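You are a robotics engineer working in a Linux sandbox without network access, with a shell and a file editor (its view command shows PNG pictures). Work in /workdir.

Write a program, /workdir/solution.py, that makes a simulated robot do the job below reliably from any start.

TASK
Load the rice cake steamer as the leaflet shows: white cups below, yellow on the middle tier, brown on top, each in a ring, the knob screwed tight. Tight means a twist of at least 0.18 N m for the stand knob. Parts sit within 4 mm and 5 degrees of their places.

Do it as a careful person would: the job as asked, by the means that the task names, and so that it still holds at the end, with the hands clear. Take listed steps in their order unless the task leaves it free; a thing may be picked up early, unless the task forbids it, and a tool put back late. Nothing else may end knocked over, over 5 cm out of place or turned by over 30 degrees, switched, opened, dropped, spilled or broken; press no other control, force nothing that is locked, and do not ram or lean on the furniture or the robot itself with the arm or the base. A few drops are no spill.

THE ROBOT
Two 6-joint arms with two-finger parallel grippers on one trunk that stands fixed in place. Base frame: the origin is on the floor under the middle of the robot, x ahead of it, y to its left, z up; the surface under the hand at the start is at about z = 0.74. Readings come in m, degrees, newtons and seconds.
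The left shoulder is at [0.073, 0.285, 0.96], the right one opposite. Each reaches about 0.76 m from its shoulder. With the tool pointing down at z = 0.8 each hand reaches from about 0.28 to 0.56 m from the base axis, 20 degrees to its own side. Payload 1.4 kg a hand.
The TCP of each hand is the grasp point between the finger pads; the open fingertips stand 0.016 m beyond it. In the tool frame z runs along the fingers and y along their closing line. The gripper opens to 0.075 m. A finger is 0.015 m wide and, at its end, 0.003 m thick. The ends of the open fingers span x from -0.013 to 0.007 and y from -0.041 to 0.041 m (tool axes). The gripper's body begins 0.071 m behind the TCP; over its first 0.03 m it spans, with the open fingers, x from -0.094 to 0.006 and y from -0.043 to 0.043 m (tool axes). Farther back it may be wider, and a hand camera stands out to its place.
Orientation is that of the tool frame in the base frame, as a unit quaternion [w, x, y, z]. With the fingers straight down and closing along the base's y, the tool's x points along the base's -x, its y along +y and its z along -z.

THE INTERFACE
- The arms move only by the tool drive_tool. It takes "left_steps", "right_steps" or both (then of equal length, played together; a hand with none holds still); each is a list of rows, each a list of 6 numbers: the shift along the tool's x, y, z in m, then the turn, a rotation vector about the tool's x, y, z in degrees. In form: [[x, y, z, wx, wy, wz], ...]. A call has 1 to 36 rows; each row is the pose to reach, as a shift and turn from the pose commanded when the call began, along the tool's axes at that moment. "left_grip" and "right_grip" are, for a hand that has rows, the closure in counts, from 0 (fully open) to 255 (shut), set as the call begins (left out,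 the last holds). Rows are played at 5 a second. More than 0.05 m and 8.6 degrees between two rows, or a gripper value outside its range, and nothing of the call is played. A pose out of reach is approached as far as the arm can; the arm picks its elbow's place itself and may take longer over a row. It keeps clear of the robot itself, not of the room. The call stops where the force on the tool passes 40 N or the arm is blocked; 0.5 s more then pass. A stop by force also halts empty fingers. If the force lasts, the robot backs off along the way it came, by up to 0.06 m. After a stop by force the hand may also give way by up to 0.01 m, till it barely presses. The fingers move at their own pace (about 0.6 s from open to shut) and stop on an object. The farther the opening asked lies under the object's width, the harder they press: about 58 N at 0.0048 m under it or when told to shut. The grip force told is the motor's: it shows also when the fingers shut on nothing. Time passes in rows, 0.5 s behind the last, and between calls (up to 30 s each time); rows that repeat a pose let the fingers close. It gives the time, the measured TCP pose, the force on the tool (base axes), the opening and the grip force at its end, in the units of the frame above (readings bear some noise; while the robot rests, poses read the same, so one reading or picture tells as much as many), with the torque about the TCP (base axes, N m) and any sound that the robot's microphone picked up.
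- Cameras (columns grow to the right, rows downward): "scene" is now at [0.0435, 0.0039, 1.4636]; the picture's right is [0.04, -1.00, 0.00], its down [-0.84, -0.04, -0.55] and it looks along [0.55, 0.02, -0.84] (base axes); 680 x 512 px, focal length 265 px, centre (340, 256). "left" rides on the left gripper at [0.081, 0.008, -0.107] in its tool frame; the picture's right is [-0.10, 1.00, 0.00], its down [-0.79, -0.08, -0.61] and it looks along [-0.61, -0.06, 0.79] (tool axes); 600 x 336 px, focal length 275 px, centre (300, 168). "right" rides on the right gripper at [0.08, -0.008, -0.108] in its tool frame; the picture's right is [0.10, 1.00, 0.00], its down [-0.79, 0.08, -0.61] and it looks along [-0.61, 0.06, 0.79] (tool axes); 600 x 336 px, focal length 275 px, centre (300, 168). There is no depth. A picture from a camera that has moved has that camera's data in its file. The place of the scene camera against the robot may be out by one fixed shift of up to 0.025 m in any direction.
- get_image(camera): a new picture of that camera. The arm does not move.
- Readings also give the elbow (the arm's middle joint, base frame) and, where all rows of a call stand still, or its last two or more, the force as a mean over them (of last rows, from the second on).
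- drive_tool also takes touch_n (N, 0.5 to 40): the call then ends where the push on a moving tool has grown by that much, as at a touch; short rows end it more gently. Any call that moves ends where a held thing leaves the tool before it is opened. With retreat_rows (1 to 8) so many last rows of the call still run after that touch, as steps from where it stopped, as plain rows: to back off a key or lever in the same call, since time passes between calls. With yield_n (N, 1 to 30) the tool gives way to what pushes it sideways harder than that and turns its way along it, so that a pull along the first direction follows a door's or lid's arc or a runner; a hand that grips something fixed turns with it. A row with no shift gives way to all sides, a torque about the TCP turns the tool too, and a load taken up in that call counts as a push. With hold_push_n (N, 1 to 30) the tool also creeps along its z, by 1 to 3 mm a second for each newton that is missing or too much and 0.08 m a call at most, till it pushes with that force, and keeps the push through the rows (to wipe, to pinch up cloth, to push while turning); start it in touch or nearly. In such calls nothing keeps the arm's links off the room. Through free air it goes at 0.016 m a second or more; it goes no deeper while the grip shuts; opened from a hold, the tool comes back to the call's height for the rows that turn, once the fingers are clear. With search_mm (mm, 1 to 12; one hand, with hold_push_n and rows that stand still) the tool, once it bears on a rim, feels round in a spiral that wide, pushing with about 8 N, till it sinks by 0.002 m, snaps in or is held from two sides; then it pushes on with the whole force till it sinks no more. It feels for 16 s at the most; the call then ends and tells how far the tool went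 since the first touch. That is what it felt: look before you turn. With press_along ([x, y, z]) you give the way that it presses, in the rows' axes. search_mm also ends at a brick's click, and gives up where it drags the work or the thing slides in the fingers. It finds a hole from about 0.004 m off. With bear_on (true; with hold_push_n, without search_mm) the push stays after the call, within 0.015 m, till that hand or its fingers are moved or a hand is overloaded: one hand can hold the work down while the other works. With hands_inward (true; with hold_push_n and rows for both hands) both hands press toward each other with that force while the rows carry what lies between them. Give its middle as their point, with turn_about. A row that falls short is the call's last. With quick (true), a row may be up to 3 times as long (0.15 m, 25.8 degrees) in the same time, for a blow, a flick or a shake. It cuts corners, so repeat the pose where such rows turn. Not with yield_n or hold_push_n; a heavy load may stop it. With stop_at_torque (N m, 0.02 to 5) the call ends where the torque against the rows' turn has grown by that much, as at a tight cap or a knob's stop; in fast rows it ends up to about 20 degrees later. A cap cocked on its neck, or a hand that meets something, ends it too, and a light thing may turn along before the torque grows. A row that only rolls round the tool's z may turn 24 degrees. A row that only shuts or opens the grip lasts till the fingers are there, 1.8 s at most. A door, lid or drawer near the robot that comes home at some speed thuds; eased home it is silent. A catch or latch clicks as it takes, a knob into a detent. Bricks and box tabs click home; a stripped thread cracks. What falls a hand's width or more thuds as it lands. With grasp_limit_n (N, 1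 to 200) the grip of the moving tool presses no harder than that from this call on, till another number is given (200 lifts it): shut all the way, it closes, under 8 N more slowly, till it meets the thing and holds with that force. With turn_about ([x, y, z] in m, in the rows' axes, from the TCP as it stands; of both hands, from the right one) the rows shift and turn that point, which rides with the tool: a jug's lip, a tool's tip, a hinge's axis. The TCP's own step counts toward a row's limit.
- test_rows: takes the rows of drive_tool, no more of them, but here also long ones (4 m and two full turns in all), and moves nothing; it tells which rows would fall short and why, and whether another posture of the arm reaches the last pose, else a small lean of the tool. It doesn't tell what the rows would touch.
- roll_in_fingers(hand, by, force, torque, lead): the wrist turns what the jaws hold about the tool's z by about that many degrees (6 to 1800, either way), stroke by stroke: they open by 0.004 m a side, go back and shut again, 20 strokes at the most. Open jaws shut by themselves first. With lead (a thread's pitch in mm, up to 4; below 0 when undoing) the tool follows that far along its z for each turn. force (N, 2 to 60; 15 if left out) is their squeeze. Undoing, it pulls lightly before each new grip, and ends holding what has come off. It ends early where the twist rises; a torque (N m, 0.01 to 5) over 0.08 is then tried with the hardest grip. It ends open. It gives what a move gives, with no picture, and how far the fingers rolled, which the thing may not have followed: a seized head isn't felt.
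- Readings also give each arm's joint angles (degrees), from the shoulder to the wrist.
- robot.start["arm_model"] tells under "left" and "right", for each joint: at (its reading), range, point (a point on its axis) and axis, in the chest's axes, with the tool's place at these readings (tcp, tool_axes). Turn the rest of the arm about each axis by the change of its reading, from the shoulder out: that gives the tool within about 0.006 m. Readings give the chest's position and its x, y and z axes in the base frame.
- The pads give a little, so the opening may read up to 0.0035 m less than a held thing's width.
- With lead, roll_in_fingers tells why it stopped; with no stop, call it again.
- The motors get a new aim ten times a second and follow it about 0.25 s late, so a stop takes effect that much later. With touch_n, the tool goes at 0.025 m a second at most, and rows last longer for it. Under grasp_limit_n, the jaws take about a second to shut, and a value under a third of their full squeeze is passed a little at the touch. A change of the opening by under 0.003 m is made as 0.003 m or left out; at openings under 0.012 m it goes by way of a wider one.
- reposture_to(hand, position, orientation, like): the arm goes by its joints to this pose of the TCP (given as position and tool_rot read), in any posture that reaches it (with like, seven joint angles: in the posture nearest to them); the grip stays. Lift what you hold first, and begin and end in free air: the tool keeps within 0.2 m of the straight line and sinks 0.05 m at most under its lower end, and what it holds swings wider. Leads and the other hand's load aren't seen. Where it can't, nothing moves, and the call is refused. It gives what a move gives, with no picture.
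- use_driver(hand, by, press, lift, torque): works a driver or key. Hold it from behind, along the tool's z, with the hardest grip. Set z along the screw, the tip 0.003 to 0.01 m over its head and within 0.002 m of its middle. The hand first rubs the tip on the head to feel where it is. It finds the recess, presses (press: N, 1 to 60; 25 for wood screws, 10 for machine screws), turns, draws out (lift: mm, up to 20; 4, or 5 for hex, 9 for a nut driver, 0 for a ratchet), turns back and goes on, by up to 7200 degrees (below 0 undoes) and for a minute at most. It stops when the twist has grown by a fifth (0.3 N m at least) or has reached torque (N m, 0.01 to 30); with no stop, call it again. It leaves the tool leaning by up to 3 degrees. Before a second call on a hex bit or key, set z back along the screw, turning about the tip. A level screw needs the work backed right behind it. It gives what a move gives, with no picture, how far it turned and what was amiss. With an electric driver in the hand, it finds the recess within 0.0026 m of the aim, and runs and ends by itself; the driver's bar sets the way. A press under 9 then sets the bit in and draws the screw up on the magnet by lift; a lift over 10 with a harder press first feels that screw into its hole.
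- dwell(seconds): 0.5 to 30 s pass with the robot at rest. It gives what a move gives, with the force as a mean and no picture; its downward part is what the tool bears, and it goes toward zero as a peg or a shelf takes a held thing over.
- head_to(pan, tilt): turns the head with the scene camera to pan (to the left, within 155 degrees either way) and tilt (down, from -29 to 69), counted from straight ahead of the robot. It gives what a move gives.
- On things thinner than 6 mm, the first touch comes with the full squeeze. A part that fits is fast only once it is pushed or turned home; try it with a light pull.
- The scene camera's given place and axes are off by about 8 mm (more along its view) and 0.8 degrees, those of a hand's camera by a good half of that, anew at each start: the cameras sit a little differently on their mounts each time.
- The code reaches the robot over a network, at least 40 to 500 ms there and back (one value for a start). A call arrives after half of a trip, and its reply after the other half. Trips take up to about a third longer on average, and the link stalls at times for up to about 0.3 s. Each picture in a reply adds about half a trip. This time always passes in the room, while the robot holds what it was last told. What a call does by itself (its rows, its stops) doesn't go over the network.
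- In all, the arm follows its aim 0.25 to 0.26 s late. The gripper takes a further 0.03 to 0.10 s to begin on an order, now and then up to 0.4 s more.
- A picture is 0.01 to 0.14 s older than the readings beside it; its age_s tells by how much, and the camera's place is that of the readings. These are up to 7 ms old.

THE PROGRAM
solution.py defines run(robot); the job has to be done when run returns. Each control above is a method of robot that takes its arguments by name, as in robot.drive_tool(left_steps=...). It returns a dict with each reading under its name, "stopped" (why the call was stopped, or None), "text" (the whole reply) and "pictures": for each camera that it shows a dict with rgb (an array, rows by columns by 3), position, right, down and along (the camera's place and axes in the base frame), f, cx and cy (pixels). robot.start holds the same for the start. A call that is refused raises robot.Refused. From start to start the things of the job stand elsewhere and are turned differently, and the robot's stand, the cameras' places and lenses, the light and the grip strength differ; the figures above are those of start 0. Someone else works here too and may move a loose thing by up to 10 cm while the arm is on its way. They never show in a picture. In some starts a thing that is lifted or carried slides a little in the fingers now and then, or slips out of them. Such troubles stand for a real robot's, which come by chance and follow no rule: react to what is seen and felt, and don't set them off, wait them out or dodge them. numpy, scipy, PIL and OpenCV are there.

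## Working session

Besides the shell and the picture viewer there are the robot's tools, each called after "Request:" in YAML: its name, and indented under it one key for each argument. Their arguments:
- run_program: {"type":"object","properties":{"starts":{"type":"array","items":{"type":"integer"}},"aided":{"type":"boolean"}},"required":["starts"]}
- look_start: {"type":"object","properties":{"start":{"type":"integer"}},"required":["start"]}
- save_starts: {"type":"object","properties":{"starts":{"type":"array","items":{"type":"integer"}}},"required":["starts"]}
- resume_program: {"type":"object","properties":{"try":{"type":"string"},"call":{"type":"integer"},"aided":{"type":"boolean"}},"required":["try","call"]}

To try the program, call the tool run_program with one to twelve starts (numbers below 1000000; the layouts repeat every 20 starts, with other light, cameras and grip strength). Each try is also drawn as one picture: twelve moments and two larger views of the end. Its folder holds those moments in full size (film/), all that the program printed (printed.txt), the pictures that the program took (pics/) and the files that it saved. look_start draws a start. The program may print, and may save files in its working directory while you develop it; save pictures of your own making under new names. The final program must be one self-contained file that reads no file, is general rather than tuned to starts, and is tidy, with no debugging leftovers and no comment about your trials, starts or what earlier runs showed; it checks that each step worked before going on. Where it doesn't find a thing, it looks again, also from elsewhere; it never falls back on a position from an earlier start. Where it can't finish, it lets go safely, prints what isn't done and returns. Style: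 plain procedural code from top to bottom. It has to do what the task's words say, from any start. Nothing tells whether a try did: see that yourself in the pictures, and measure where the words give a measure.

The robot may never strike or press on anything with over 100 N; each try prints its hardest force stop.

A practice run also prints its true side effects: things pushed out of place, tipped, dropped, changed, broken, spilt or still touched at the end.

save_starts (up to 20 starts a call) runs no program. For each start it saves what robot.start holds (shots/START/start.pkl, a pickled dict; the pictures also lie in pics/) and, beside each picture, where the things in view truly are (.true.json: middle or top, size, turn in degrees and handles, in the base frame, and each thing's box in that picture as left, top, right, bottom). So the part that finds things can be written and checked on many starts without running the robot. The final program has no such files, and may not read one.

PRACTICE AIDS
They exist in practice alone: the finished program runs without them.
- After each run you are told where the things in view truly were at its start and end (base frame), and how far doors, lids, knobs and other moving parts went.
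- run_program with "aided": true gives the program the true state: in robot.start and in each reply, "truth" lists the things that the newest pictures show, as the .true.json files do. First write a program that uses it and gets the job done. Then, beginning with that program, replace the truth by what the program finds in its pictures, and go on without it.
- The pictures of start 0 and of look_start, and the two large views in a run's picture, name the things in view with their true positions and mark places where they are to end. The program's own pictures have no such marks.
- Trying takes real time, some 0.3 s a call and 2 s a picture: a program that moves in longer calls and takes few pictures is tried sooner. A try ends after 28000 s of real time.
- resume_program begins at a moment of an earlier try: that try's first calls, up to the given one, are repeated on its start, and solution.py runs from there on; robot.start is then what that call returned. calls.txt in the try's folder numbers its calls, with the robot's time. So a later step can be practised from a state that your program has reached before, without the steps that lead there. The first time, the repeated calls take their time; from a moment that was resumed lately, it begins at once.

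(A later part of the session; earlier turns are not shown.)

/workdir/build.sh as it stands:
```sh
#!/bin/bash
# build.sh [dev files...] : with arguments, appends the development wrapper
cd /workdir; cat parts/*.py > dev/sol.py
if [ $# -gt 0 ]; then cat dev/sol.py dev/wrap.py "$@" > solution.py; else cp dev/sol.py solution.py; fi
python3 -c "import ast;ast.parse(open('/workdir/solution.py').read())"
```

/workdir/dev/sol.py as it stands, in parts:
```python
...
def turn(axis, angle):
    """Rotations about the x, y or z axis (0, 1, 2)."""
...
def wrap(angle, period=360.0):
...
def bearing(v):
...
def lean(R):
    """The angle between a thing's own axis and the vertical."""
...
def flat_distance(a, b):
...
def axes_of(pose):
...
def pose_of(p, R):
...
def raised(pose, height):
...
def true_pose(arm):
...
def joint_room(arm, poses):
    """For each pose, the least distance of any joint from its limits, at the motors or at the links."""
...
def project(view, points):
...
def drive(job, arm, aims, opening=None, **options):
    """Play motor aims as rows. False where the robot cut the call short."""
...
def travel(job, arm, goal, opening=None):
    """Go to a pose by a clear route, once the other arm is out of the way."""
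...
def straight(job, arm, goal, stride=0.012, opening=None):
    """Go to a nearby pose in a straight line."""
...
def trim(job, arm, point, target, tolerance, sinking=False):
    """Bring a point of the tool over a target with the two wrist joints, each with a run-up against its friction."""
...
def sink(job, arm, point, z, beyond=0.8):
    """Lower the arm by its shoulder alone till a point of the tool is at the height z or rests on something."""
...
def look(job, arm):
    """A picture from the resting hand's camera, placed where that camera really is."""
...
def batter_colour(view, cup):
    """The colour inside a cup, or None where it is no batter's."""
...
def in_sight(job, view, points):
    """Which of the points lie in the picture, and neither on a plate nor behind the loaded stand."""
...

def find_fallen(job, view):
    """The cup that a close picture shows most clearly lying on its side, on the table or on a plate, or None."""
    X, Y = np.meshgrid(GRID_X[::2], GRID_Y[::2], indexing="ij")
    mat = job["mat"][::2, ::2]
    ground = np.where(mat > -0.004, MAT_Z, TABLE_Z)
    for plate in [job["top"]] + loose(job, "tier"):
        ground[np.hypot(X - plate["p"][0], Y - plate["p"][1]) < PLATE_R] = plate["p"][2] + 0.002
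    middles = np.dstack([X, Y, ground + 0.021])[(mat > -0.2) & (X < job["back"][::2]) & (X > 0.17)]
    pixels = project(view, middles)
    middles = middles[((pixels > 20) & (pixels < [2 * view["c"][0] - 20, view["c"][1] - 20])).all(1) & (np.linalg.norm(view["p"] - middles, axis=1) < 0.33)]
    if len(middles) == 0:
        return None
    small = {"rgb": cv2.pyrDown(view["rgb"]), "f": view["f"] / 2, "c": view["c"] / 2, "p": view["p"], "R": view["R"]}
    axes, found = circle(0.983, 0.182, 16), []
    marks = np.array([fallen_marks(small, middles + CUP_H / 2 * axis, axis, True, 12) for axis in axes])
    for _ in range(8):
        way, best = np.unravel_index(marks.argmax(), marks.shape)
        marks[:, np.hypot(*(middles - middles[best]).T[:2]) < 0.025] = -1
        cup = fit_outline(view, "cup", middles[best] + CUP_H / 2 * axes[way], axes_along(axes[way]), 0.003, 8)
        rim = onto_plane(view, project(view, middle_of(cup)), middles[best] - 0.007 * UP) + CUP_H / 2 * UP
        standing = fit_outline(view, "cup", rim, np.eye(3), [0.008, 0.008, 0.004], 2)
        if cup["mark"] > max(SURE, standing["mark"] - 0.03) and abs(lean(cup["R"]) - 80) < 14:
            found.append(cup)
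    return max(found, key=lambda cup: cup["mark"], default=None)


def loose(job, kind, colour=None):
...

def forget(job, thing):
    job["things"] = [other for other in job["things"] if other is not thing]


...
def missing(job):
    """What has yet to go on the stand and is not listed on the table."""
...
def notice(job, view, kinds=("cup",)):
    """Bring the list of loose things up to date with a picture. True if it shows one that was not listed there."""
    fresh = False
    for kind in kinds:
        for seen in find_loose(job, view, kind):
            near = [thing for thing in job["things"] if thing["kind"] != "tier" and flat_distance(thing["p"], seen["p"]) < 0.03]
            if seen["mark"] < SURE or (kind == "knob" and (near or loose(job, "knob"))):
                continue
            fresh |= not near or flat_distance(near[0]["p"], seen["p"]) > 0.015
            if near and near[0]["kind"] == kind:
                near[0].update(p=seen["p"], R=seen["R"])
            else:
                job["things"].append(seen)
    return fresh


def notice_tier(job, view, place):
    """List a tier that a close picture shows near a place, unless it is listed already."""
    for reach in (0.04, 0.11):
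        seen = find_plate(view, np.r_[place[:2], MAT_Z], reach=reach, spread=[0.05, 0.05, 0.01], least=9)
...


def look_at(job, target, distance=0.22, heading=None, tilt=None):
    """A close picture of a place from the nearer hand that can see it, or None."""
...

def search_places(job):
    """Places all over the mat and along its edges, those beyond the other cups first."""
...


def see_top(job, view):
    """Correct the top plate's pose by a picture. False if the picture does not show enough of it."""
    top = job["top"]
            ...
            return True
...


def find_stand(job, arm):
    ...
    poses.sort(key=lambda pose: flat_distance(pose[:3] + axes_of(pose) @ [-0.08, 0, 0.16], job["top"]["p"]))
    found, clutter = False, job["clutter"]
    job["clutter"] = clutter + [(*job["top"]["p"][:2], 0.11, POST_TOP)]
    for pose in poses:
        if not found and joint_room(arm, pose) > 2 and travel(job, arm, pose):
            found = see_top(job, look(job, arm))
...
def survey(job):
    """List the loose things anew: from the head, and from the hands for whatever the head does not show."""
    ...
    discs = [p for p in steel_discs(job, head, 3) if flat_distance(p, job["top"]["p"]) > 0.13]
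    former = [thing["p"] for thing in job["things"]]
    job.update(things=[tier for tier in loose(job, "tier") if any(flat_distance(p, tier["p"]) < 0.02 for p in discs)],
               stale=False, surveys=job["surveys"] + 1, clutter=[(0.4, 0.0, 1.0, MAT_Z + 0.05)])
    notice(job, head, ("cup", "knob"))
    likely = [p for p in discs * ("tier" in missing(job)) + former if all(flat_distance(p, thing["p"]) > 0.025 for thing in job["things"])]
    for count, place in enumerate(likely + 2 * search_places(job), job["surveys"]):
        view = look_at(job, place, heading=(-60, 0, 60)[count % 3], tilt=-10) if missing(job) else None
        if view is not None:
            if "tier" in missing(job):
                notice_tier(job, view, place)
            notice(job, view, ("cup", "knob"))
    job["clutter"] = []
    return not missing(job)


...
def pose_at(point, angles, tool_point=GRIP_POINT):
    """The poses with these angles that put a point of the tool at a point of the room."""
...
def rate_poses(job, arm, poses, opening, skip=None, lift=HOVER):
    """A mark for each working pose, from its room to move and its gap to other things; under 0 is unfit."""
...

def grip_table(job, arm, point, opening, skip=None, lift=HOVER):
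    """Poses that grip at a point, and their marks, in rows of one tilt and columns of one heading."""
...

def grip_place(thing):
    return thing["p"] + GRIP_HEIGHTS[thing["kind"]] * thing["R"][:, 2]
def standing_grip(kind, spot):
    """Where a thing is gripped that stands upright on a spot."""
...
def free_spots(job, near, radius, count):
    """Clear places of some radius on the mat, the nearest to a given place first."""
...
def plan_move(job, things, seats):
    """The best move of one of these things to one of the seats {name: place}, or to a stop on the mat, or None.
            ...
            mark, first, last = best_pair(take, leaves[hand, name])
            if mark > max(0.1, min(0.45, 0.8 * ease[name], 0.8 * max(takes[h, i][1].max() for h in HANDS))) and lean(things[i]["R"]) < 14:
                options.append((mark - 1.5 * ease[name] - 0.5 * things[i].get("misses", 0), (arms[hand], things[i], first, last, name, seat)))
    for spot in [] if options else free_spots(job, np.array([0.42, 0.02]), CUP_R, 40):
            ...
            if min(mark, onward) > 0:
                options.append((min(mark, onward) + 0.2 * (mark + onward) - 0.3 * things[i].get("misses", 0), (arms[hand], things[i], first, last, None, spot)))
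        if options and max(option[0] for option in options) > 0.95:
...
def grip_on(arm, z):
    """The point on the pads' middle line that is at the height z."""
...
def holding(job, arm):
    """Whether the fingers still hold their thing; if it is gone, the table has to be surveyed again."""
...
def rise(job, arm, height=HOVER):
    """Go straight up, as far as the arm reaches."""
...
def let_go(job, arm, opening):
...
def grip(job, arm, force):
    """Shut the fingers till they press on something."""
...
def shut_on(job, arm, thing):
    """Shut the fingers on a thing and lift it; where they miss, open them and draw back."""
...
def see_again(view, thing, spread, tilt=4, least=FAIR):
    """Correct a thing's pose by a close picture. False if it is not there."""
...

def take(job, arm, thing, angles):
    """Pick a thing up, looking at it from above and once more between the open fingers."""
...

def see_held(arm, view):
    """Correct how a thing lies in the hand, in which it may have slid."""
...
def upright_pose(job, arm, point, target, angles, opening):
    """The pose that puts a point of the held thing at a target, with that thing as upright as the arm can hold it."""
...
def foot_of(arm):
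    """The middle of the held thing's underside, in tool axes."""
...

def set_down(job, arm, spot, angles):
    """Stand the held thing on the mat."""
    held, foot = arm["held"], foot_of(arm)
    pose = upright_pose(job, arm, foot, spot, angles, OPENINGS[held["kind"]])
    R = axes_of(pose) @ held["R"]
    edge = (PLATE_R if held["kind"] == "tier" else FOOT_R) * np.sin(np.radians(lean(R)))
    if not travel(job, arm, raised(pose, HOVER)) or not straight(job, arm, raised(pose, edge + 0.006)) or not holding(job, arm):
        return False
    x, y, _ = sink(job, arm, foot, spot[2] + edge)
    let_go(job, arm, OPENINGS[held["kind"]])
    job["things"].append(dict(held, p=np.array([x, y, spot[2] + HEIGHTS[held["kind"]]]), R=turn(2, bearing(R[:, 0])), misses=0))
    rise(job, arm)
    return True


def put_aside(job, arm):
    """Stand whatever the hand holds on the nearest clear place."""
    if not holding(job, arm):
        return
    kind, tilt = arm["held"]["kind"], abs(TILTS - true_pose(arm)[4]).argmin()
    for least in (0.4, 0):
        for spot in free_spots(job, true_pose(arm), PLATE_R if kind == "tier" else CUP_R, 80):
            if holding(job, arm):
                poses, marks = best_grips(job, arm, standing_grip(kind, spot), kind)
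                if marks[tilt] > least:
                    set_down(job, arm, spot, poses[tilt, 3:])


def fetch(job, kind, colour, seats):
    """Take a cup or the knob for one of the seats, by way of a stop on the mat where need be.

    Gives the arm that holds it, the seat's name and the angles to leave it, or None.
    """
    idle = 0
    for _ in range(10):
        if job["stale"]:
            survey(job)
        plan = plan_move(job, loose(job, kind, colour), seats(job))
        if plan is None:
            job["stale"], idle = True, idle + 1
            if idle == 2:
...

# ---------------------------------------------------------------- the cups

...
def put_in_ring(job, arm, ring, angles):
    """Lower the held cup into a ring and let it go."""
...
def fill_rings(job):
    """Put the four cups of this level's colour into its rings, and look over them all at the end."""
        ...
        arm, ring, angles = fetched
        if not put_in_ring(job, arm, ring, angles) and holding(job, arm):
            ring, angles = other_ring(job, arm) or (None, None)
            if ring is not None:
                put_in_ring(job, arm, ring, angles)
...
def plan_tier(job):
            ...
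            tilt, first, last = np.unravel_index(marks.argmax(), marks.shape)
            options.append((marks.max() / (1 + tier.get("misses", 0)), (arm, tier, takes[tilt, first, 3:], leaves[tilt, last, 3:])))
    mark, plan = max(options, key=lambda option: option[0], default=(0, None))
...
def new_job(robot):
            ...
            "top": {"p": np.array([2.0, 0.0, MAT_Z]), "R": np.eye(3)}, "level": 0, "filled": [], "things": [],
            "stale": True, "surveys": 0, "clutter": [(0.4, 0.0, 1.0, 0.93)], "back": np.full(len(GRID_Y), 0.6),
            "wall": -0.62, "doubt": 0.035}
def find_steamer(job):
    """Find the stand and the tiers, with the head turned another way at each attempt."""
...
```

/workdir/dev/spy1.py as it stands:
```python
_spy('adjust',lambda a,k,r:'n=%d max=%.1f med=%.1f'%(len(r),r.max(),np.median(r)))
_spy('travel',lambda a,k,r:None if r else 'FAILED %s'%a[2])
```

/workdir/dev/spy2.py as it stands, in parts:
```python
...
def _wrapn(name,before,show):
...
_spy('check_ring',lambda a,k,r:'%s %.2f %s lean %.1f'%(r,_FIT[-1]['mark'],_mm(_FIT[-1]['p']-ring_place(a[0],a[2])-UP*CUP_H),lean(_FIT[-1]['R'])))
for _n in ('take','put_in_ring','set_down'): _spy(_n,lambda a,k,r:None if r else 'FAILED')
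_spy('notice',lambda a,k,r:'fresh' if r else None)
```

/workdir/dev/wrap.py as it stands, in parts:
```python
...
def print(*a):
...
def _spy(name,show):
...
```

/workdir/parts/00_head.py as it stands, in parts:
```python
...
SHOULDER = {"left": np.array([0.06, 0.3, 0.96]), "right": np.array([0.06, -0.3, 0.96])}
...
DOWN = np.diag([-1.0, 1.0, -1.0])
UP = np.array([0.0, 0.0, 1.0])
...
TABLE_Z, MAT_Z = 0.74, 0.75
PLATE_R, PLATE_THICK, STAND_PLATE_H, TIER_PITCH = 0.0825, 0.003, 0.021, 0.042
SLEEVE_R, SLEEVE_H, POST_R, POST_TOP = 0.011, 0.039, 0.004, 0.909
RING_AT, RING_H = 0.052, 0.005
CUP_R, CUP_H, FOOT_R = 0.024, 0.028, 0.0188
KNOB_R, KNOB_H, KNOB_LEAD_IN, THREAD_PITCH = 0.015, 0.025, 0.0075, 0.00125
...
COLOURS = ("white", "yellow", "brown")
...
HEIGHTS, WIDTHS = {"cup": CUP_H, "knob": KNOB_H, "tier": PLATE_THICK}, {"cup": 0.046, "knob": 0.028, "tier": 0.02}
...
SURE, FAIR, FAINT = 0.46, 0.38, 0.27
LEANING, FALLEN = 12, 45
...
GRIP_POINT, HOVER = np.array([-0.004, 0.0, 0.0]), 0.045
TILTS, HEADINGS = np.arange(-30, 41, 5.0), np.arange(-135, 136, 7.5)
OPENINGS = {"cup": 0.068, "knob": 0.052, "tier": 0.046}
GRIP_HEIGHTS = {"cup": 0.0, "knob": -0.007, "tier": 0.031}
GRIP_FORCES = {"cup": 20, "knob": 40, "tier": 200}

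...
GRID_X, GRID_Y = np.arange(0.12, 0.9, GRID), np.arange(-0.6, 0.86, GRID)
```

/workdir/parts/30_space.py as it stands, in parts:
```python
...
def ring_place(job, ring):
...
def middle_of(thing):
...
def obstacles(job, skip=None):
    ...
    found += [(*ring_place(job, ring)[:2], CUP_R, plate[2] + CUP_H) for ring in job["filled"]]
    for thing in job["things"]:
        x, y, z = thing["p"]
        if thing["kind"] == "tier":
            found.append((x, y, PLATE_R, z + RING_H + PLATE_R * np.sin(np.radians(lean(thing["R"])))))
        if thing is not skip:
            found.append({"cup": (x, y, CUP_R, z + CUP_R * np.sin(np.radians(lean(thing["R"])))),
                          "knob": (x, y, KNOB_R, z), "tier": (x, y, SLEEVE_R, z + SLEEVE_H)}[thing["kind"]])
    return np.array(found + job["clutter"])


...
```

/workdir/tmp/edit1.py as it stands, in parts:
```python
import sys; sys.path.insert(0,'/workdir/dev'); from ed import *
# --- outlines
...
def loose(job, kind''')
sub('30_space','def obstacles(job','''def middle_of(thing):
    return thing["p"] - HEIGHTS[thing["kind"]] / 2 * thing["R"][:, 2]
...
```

```bash
cd /workdir; cat > tmp/edit2.py <<'E'
import sys; sys.path.insert(0,'/workdir/dev'); from ed import *
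cut('55_find','def find_fallen','    if len(middles) == 0:','''def find_fallen(job, view):
    """The cup that a close picture shows most clearly lying on its side, on the table or on the top plate, or None."""
    X, Y = np.meshgrid(GRID_X[::2], GRID_Y[::2], indexing="ij")
    mat, plate = job["mat"][::2, ::2], job["top"]["p"]
    ground = np.where(np.hypot(X - plate[0], Y - plate[1]) < PLATE_R, plate[2] + 0.002, np.where(mat > -0.004, MAT_Z, TABLE_Z))
    middles = np.dstack([X, Y, ground + 0.021])[(mat > -0.2) & (X < job["back"][::2]) & (X > 0.17)]
    pixels = project(view, middles)
    beyond_fingers = ((pixels > 20) & (pixels < [2 * view["c"][0] - 20, view["c"][1] - 15])).all(1)
    middles = middles[beyond_fingers & (np.linalg.norm(view["p"] - middles, axis=1) < 0.33)]
    middles = middles[in_sight(job, view, middles) | (middles[:, 2] > MAT_Z + 0.03)]
''')
sub('55_find','max(SURE, standing["mark"] - 0.03)','max(FAIR + 0.03, standing["mark"] - 0.03)')
sub('55_find','''            if seen["mark"] < SURE or (kind == "knob" and (near or loose(job, "knob"))):
''','''            if seen["mark"] < SURE or (kind == "knob" and (near or loose(job, "knob"))) or any(map(is_fallen, near)):
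''')
sub('55_find','def forget(job','''def is_fallen(thing):
    return thing["kind"] == "cup" and lean(thing["R"]) > FALLEN


def forget(job''')
sub('55_find','def notice_tier(job','''def notice_fallen(job, view):
    """List a cup that a close picture shows on its side, in place of any that was taken to stand there."""
    cup = find_fallen(job, view)
    if cup is not None:
        for other in loose(job, "cup"):
            if flat_distance(middle_of(other), middle_of(cup)) < 0.03:
                forget(job, other)
        job["things"] += [dict(cup, colour=colour) for colour in missing(job)[:1] if colour in COLOURS]


def notice_tier(job''')
cut('55_find','def search_places','def see_top','''def search_places(job, first):
    """Places all over the mat and along its edges: those near a given place first, or else those beyond the other cups."""
    X, Y = np.meshgrid(GRID_X[30::65], GRID_Y[30::80], indexing="ij")
    near = (job["mat"][30::65, 30::80] > -0.09) & (X < job["back"][30::80])
    middle = np.mean([thing["p"] for thing in job["things"] if thing["kind"] != "tier"] or [job["top"]["p"]], 0) + [0.2, 0, 0]
    return sorted(np.c_[X[near], Y[near], np.full(near.sum(), MAT_Z + 0.02)], key=lambda p: flat_distance(p, (first + [middle])[0]))


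''')
cut('55_find','    former = [thing["p"]','    job["clutter"] = []\n    return not','''    former = [thing["p"] for thing in job["things"]]
    kept = [tier for tier in loose(job, "tier") if any(flat_distance(p, tier["p"]) < 0.02 for p in discs)] + list(filter(is_fallen, job["things"]))
    job.update(things=kept, stale=False, surveys=job["surveys"] + 1, clutter=[(0.4, 0.0, 1.0, MAT_Z + 0.05)])
    notice(job, head, ("cup", "knob"))
    likely = [p for p in discs * ("tier" in missing(job)) + former if all(flat_distance(p, thing["p"]) > 0.025 for thing in job["things"])]
    for count, place in enumerate(likely + likely[:2] + search_places(job, likely), job["surveys"]):
        view = look_at(job, place, heading=(-60, 0, 60)[count % 3], tilt=-10) if missing(job) else None
        if view is not None:
            if "tier" in missing(job):
                notice_tier(job, view, place)
            notice(job, view, ("cup", "knob"))
            if former and set(missing(job)) & set(COLOURS):
                notice_fallen(job, view)
''')
sub('55_find','''    former = [thing["p"] for thing in job["things"]]
    kept''','''    former = [thing["p"] for thing in job["things"]]
    kept''')
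sub('55_find','if former and set(missing(job)) & set(COLOURS):','if job["surveys"] > 1 and set(missing(job)) & set(COLOURS):')
sub('55_find','''    found, clutter = False, job["clutter"]
''','''    found, clutter = False, job["clutter"]
    if true_pose(arm)[2] < 0.95:
        rise(job, arm, 0.96 - true_pose(arm)[2])
''')
# obstacles
cut('30_space','    for thing in job["things"]:\n        x, y, z = thing["p"]','    return np.array(found + job["clutter"])','''    for thing in job["things"]:
        (x, y, z), slope = middle_of(thing), np.sin(np.radians(lean(thing["R"])))
        top = z + abs(thing["p"][2] - z)
        if thing["kind"] == "tier":
            found.append((x, y, PLATE_R, top + RING_H + PLATE_R * slope))
        if thing is not skip:
            found.append({"cup": (x, y, CUP_R + 0.004 * slope, top + CUP_R * slope),
                          "knob": (x, y, KNOB_R, top), "tier": (x, y, SLEEVE_R, top + SLEEVE_H)}[thing["kind"]])
''')
# grips
cut('60_plan','def grip_table','def grip_place','''def rate_grips(job, arm, poses, opening, skip=None, lift=HOVER):
    """As rate_poses, but marked down: an awkward hand, a camera over the robot's own base, a pose like one that has failed."""
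    marks = rate_poses(job, arm, poses, opening, skip, lift)
    heading, tilt = wrap(poses[:, 3] - bearing(poses - np.r_[SHOULDER[arm["hand"]], 0, 0, 0])), poses[:, 4]
    favour = 1 - abs(heading) / 900 - abs(tilt - 5) / 150 - 0.3 * (tilt > 35)
    favour *= np.where((poses[:, :3] + axes_of(poses) @ arm["mount"][0])[:, 0] < 0.17, 0.3, 1)
    for hand, pose in job["failures"]:
        alike = (np.linalg.norm(poses[:, :3] - pose[:3], axis=1) < 0.02) & (hand == arm["hand"])
        favour *= 1 - alike * np.where(abs(wrap(poses[:, 3] - pose[3])) + abs(tilt - pose[4]) < 30, 0.5, 0.1)
    return marks * np.where(marks > 0, np.maximum(favour, 0.01), 1)


def grip_table(job, arm, point, opening, skip=None, lift=HOVER):
    """Poses that grip at a point, and their marks, in rows of one tilt and columns of one heading."""
    tilt, heading = np.meshgrid(TILTS, HEADINGS, indexing="ij")
    poses = pose_at(point, np.dstack([bearing(point - SHOULDER[arm["hand"]]) + heading, tilt, 0 * tilt]))
    return poses, rate_grips(job, arm, poses.reshape(-1, 6), opening, skip, lift).reshape(tilt.shape)


def best_grips(job, arm, point, kind, thing=None, lift=HOVER):
    """For each tilt, the best pose for taking or leaving a thing that is gripped at this point, and its mark."""
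    poses, marks = grip_table(job, arm, point, OPENINGS[kind], thing, lift)
    return poses[np.arange(len(TILTS)), marks.argmax(1)], marks.max(1)


def any_grip(job, arm, thing):
    """The best angles to grip a thing across its width however it lies, so that the hand can right it, and their mark."""
    heading, tilt = (grid.ravel() for grid in np.meshgrid(np.arange(0, 360, 6.0), np.arange(-180, 180, 5.0)))
    angles = pose_of(np.zeros(3), thing["R"] @ turn(2, heading) @ turn(1, -tilt) @ DOWN)[:, 3:]
    fit = (angles[:, 1] >= TILTS[0]) & (angles[:, 1] <= TILTS[-1] + 5) & (abs(angles[:, 2]) < 13)
    marks = rate_grips(job, arm, pose_at(grip_place(thing), angles[fit]), OPENINGS[thing["kind"]], thing)
    marks *= (1 - abs(angles[fit, 2]) / 60) / (1 + (np.maximum(abs(tilt[fit] - 10) - 25, 0) / 30) ** 2)
    return angles[fit][marks.argmax()], marks.max()


''')
sub('60_plan',' and lean(things[i]["R"]) < 14:',':')
sub('60_plan',' - 0.5 * things[i].get("misses", 0), (',', (')
sub('60_plan',' - 0.3 * things[i].get("misses", 0), (',', (')
sub('75_tiers','marks.max() / (1 + tier.get("misses", 0)), (','marks.max(), (')
sub('90_run','"stale": True, "surveys": 0,','"stale": True, "surveys": 0, "failures": [],')
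# taking
cut('70_cups','def take(job','def see_held','''def find_again(job, view, thing, spread):
    """Correct a thing's pose by a close picture; where it is not there, the table has to be surveyed again."""
    colour = thing.get("colour")
    if see_again(view, thing, spread) and (colour is None or is_fallen(thing) or batter_colour(view, thing) in (None, colour)):
        return True
    job["stale"] = True
    if is_fallen(thing):
        thing["R"] = np.eye(3)
    if colour is not None:
        notice_fallen(job, view)
    return False


def close_in(job, arm, thing, angles):
    """Bring the open fingers round a thing, looking at it from above and once more from between them."""
    opening = OPENINGS[thing["kind"]]
    if not travel(job, arm, raised(pose_at(grip_place(thing), angles), HOVER), opening=opening):
        return False
    view = look(job, arm)
    job["stale"] |= notice(job, view)
    if not find_again(job, view, thing, 0.007):
        return False
    for _ in range(3):
        pose = pose_at(grip_place(thing), angles)
        if rate_poses(job, arm, pose[None], opening, thing)[0] < 0:
            break
        if flat_distance(true_pose(arm), pose) > 0.008:
            straight(job, arm, raised(pose, 0.03))
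        if not straight(job, arm, pose) or not find_again(job, look(job, arm), thing, 0.004):
            break
        place = grip_place(thing)
        if abs(grip_on(arm, place[2])[2]) < 0.006 and trim(job, arm, grip_on(arm, place[2]), place, 0.002):
            return True
        rise(job, arm, 0.025)
    rise(job, arm)
    return False


def take(job, arm, thing, angles):
    """Pick a thing up, and note the pose where that fails."""
    pose = pose_at(grip_place(thing), angles)
    if close_in(job, arm, thing, angles) and shut_on(job, arm, thing):
        return True
    job["failures"].append((arm["hand"], pose))
    return False


''')
cut('70_cups','def set_down','# ---------------------------------------------------------------- the cups','''def set_down(job, arm, spot, angles):
    """Stand the held thing on the mat, or lay it there if it leans too far."""
    held, foot, height = arm["held"], foot_of(arm), HEIGHTS[arm["held"]["kind"]]
    pose = upright_pose(job, arm, foot, spot, angles, OPENINGS[held["kind"]])
    R = axes_of(pose) @ held["R"]
    slope = np.sin(np.radians(lean(R)))
    edge = max((PLATE_R if held["kind"] == "tier" else FOOT_R) * slope, CUP_R * slope - height * R[2, 2])
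    if not travel(job, arm, raised(pose, HOVER + edge / 2)) or not straight(job, arm, raised(pose, edge + 0.006)) or not holding(job, arm):
        job["failures"].append((arm["hand"], pose))
        return
    place = np.r_[sink(job, arm, foot, spot[2] + edge)[:2], spot[2]]
    let_go(job, arm, OPENINGS[held["kind"]])
    job["things"].append(dict(held, p=place + UP * height, R=turn(2, bearing(R[:, 0]))))
    job["stale"] |= lean(R) > LEANING
    rise(job, arm)


def put_aside(job, arm):
    """Stand whatever the hand holds on a clear place near by, as upright as the arm can."""
    for _ in range(3):
        if not holding(job, arm):
            return
        kind, here, options = arm["held"]["kind"], true_pose(arm), []
        for spot in free_spots(job, here, PLATE_R if kind == "tier" else CUP_R, 200)[::2]:
            poses, marks = grip_table(job, arm, standing_grip(kind, spot), OPENINGS[kind])
            leans = np.degrees(np.arccos(np.clip(axes_of(poses)[..., 2, :] @ arm["held"]["R"][:, 2], -1, 1)))
            worth = np.where(marks > 0.05, np.minimum(marks, 0.5) - leans / 50 - abs(wrap(poses[..., 3] - here[3])) / 2000, -np.inf)
            options.append((worth.max() - flat_distance(spot, here), spot, poses.reshape(-1, 6)[worth.argmax(), 3:]))
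        worth, spot, angles = max(options, key=lambda option: option[0], default=(-np.inf, None, None))
        if worth > -np.inf:
            set_down(job, arm, spot, angles)


def stand_up(job, thing):
    """Stand a leaning or fallen thing upright on the mat; where no hand can get at it, move a cup out of the way."""
    neighbours = sorted(loose(job, "cup"), key=lambda cup: flat_distance(cup["p"], thing["p"]))
    for mover in [thing] + [cup for cup in neighbours if cup is not thing and flat_distance(cup["p"], thing["p"]) < 0.09]:
        arm, angles, mark = max(((arm, *any_grip(job, arm, mover)) for arm in job["arms"].values()), key=lambda option: option[2])
        if mark > 0.005:
            if take(job, arm, mover, angles) and see_held(arm, look(job, arm)):
                put_aside(job, arm)
            put_aside(job, arm)
            return True
    return False


def fetch(job, kind, colour, seats):
    """Take a cup or the knob for one of the seats, by way of a stop on the mat where need be.

    Gives the arm that holds it, the seat's name and the angles to leave it, or None.
    """
    idle = 0
    for _ in range(12):
        if job["stale"]:
            survey(job)
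        things = loose(job, kind, colour)
        if any(stand_up(job, thing) for thing in things if is_fallen(thing)):
            continue
        plan = plan_move(job, [thing for thing in things if lean(thing["R"]) < LEANING], seats(job))
        if plan is None:
            if not any(stand_up(job, thing) for thing in things if not is_fallen(thing)):
                job["stale"], idle = True, idle + 1
            if idle == 3:
                return None
            continue
        arm, thing, first, last, name, place = plan
        if take(job, arm, thing, first):
            if name is not None:
                return arm, name, last
            set_down(job, arm, place, last)
            put_aside(job, arm)
    return None


''')
sub('70_cups','''            if take(job, arm, mover, angles) and see_held(arm, look(job, arm)):
                put_aside(job, arm)
            put_aside(job, arm)
''','''            if take(job, arm, mover, angles):
                see_held(arm, look(job, arm))
                put_aside(job, arm)
''')
sub('70_cups','''        if not put_in_ring(job, arm, ring, angles) and holding(job, arm):
''','''        if not put_in_ring(job, arm, ring, angles) and holding(job, arm):
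            job["failures"].append((arm["hand"], pose_at(ring_place(job, ring) + UP * CUP_H, angles)))
''')
sub('00_head','GRIP_FORCES = {"cup": 20,','GRIP_FORCES = {"cup": 30,')
E
python3 tmp/edit2.py; ./build.sh; cd dev; python3 t41.py | grep -v "^0\|^_"; cat t34.py | head -30; ls; cat e13.py
```

```text
58
from u2 import *
import os
rows=[]
for f in sorted(glob.glob('/workdir/runs/02[789]*/log.pkl')):
    if 'start40' in f: continue
    L=pickle.load(open(f,'rb'));end=pickle.loads(L['end']);ref={};run=f.split('/')[-2]
    for i,(n,k,r,st) in enumerate(L['log']):
        if n!='drive_tool': continue
        h='left' if 'left_steps' in k else 'right';arm=end['arms'][h]
        if not(abs(r[h+'_opening']-0.046)<0.002 and r[h+'_finger_force']>8): ref.pop(h,None);continue
        q=read_joints(r,h);p,R=true_place(arm,q)
        T=[t for t in r['truth'] if 'cup' in t['name']]
        if not T: continue
        t=min(T,key=lambda t:np.linalg.norm(t['centre']-p));c=np.array(t['centre'])
        if np.linalg.norm(c-p)>0.05: continue
        loc=R.T@(c-p);ref.setdefault(h,loc)
        rows.append((run,i+1,h,q,R@(loc-ref[h])*1000,t['tilt'],p,np.array(r[h+'_wrist_force'])))
pickle.dump(rows,open('/workdir/tmp/held.pkl','wb'))
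d=np.array([r[4] for r in rows]);print(len(rows),np.percentile(np.linalg.norm(d,axis=1),[50,75,90,97,99]))
for r in rows:
    if np.linalg.norm(r[4])>9: print(r[0],r[1],r[2][0],r[3].round(),r[4].round(),r[5],r[6].round(3),r[7])
print('stretched:')
for r in sorted(rows,key=lambda r:r[3][2])[:14]: print(r[0],r[1],r[2][0],r[3].round(),r[4].round(),r[5],r[6].round(3),r[7])
cap.py
crops.py
e1.py
e10.py
e11.py
e12.py
e13.py
e14.py
e2.py
e3.py
e4.py
e5.py
e6.py
e7.py
e8.py
e9.py
ed.py
explib.py
explore_all.py
fitpat.py
kin.py
kin2.py
layouts.py
mont.py
sol.py
spy1.py
spy2.py
t1.py
t10.py
t11.py
t12.py
t13.py
t14.py
t15.py
t16.py
t17.py
t18.py
t19.py
t2.py
t20.py
t21.py
t22.py
t23.py
t24.py
t25.py
t26.py
t27.py
t28.py
t29.py
t3.py
t30.py
t31.py
t32.py
t33.py
t34.py
t35.py
t36.py
t37.py
t38.py
t39.py
t4.py
t40.py
t41.py
t5.py
t6.py
t7.py
t8.py
t9.py
tr.py
truthlib.py
u2.py
util.py
vis0.py
wrap.py
def _all(): return [e[2]['truth'] for e in _LOG if 'truth' in e[2]][-1]
def dev_main(robot):
    job=_setup(robot);rng=np.random.default_rng(int(abs(job['top']['p'][0])*1e6));job['stale']=False;out=[]
    for k in range(13):
        kind='knob' if k==6 else 'tier' if k in (4,9) else 'cup'
        force=200 if kind!='cup' else (20,200)[rng.integers(2)];GRIP_FORCES[kind]=force
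        opts=[]
        for t in loose(job,kind):
            if t.get('tilt',0)>5: continue
            for arm in job['arms'].values():
                P,M=best_grips(job,arm,grip_place(t),kind,t);M=M*(TILTS>=0)*(TILTS<=25)
                if M.max()>0.6: opts.append((t.get('n',0)+rng.random(),arm,t,P[M.argmax(),3:]))
        if not opts: continue
        _,arm,t,ang=min(opts,key=lambda o:o[0]);t['n']=t.get('n',0)+1
        if not travel(job,arm,raised(pose_at(grip_place(t),ang),HOVER),opening=OPENINGS[kind]): continue
        look(job,arm);c,tl=_now(job,kind,t['p']);t['p'][:2]=c[:2]
        if tl>5 or rate_poses(job,arm,pose_at(grip_place(t),ang)[None],OPENINGS[kind],t)[0]<0: continue
        pose=pose_at(grip_place(t),ang);straight(job,arm,pose);trim(job,arm,grip_on(arm,grip_place(t)[2]),grip_place(t),0.003)
        spot=t['p']-UP*HEIGHTS[kind];n0=len(_LOG);t0=arm['reply']['time_s'];c0=c
        ok=shut_on(job,arm,t)
        if ok:
            mid=np.array([0.36,0.3 if kind=='tier' else 0.05]) if arm['hand']=='left' else np.array([0.36,-0.1])
            z=0.95 if kind!='cup' else rng.choice([0.84,0.88,0.92])
            pol=to_polar(arm['hand'],pose);g=np.r_[job['top']['p'][:2]+0.6*(mid-job['top']['p'][:2]),z,0,0,0]
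            if flat_distance(g,job['top']['p'])<0.17: g[2]=max(z,0.96)
            g[3:]=[bearing(g[:3]-SHOULDER[arm['hand']])+np.clip(pol[3],-40,40),ang[1],0]
            travel(job,arm,g)
            for _ in range(3):
                if holding(job,arm): drive(job,arm,[arm['aim']]*10)
            if holding(job,arm):
                own=held_place(arm)[0]-UP*{'cup':0.014,'knob':0.0125,'tier':-0.018}[kind];c,tl=_now(job,kind,own)
                slid='%s/%d'%((1000*(c-own)).round().astype(int),tl) if np.linalg.norm(c-own)>0.004 or tl>4 else ''
                ok=set_down(job,arm,spot,ang)
            else: ok=False
        if ok: out.append('%s%d%s'%(kind[0],force//20,slid));continue
        for e in _LOG[n0:]:
            if 'left the tool' in e[2]['text']: break
        take_readings(job,robot.dwell(seconds=2));here=true_pose(arm)
        arm['held']=None;job['things']=job['things'][:-1] if job['stale'] else job['things'];job['stale']=False
        drive(job,arm,[arm['aim']],opening=0.075);job['clutter']=[(0.4,0,1,0.82)];park(job,arm);job['clutter']=[];look_from_head(job)
        T=[u for u in _all() if kind in u['name'] and all(flat_distance(_g(job,u['centre']),o['p'])>0.01 or abs(u['tilt']-o.get('tilt',0))>5 for o in loose(job,kind))]
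        out.append('SLIP %s%d t=%.1f from %s hand %s -> %s'%(kind[0],force//20,e[2]['time_s']-t0,c0.round(2)[:2],here[:3].round(2),[(u['centre'],u['tilt']) for u in T]))
        job['clutter']=[(*u['centre'][:2],0.035 if kind!='tier' else 0.085,u['centre'][2]+0.03) for u in T]
    print(' '+' | '.join(out))
```

```bash
cd /workdir; cat > dev/e15.py <<'E'
_N=[0]
_so=shut_on
def shut_on(job,arm,thing):
    up=lean(thing['R'])<10
    ok=_so(job,arm,thing)
    if ok and up:
        _N[0]+=1
        if _N[0] in (1,3):
            pose=raised(true_pose(arm),0.03)
            for dt,ds in ((45,0),(-45,0),(0,35),(0,-35),(35,0),(-35,0),(25,0),(-25,0)) if _N[0]==1 else ((0,40),(0,-40),(-45,0),(45,0),(0,30),(0,-30),(30,0),(-30,0)):
                g=pose+[0,0,0,0,dt,ds]
                if joint_room(arm,g)>0 and -40<g[4]<58: straight(job,arm,g);break
            drive(job,arm,[arm['aim']]*4,opening=0.07);grip(job,arm,30)
            T=[t for t in arm['reply'].get('truth',[]) if 'cup' in t['name'] and t['tilt']>5]
            print('drop',len(_LOG),[(t['centre'].__repr__(),t['tilt']) for t in T])
            return holding(job,arm)
    return ok
_CAP=1100
def dev_main(robot):
    job=new_job(robot)
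    print('cal',find_steamer(job));print('filled',fill_rings(job))
E
cat >> dev/spy2.py <<'E'
_spy('find_fallen',lambda a,k,r:r and '%.2f %s dir %.0f lean %.0f'%(r['mark'],middle_of(r).round(3),bearing(r['R'][:,2]),lean(r['R'])))
_spy('any_grip',lambda a,k,r:'%s %s lean %.0f -> %s %.2f'%(a[1]['hand'],a[2]['p'].round(3),lean(a[2]['R']),r[0].round(),r[1]))
_wrapn('set_down',lambda job,arm,spot,ang:lean(axes_of(np.r_[0,0,0,ang])@arm['held']['R']),lambda b,a,r:'%s %s lean %.0f'%(a[2].round(3),a[3].round(),b))
E
sed -i "s/for _n in ('take','put_in_ring','set_down')/for _n in ('take','put_in_ring')/" dev/spy2.py; ./build.sh dev/spy1.py dev/spy2.py dev/cap.py dev/e15.py
```

```text
(no output)
```

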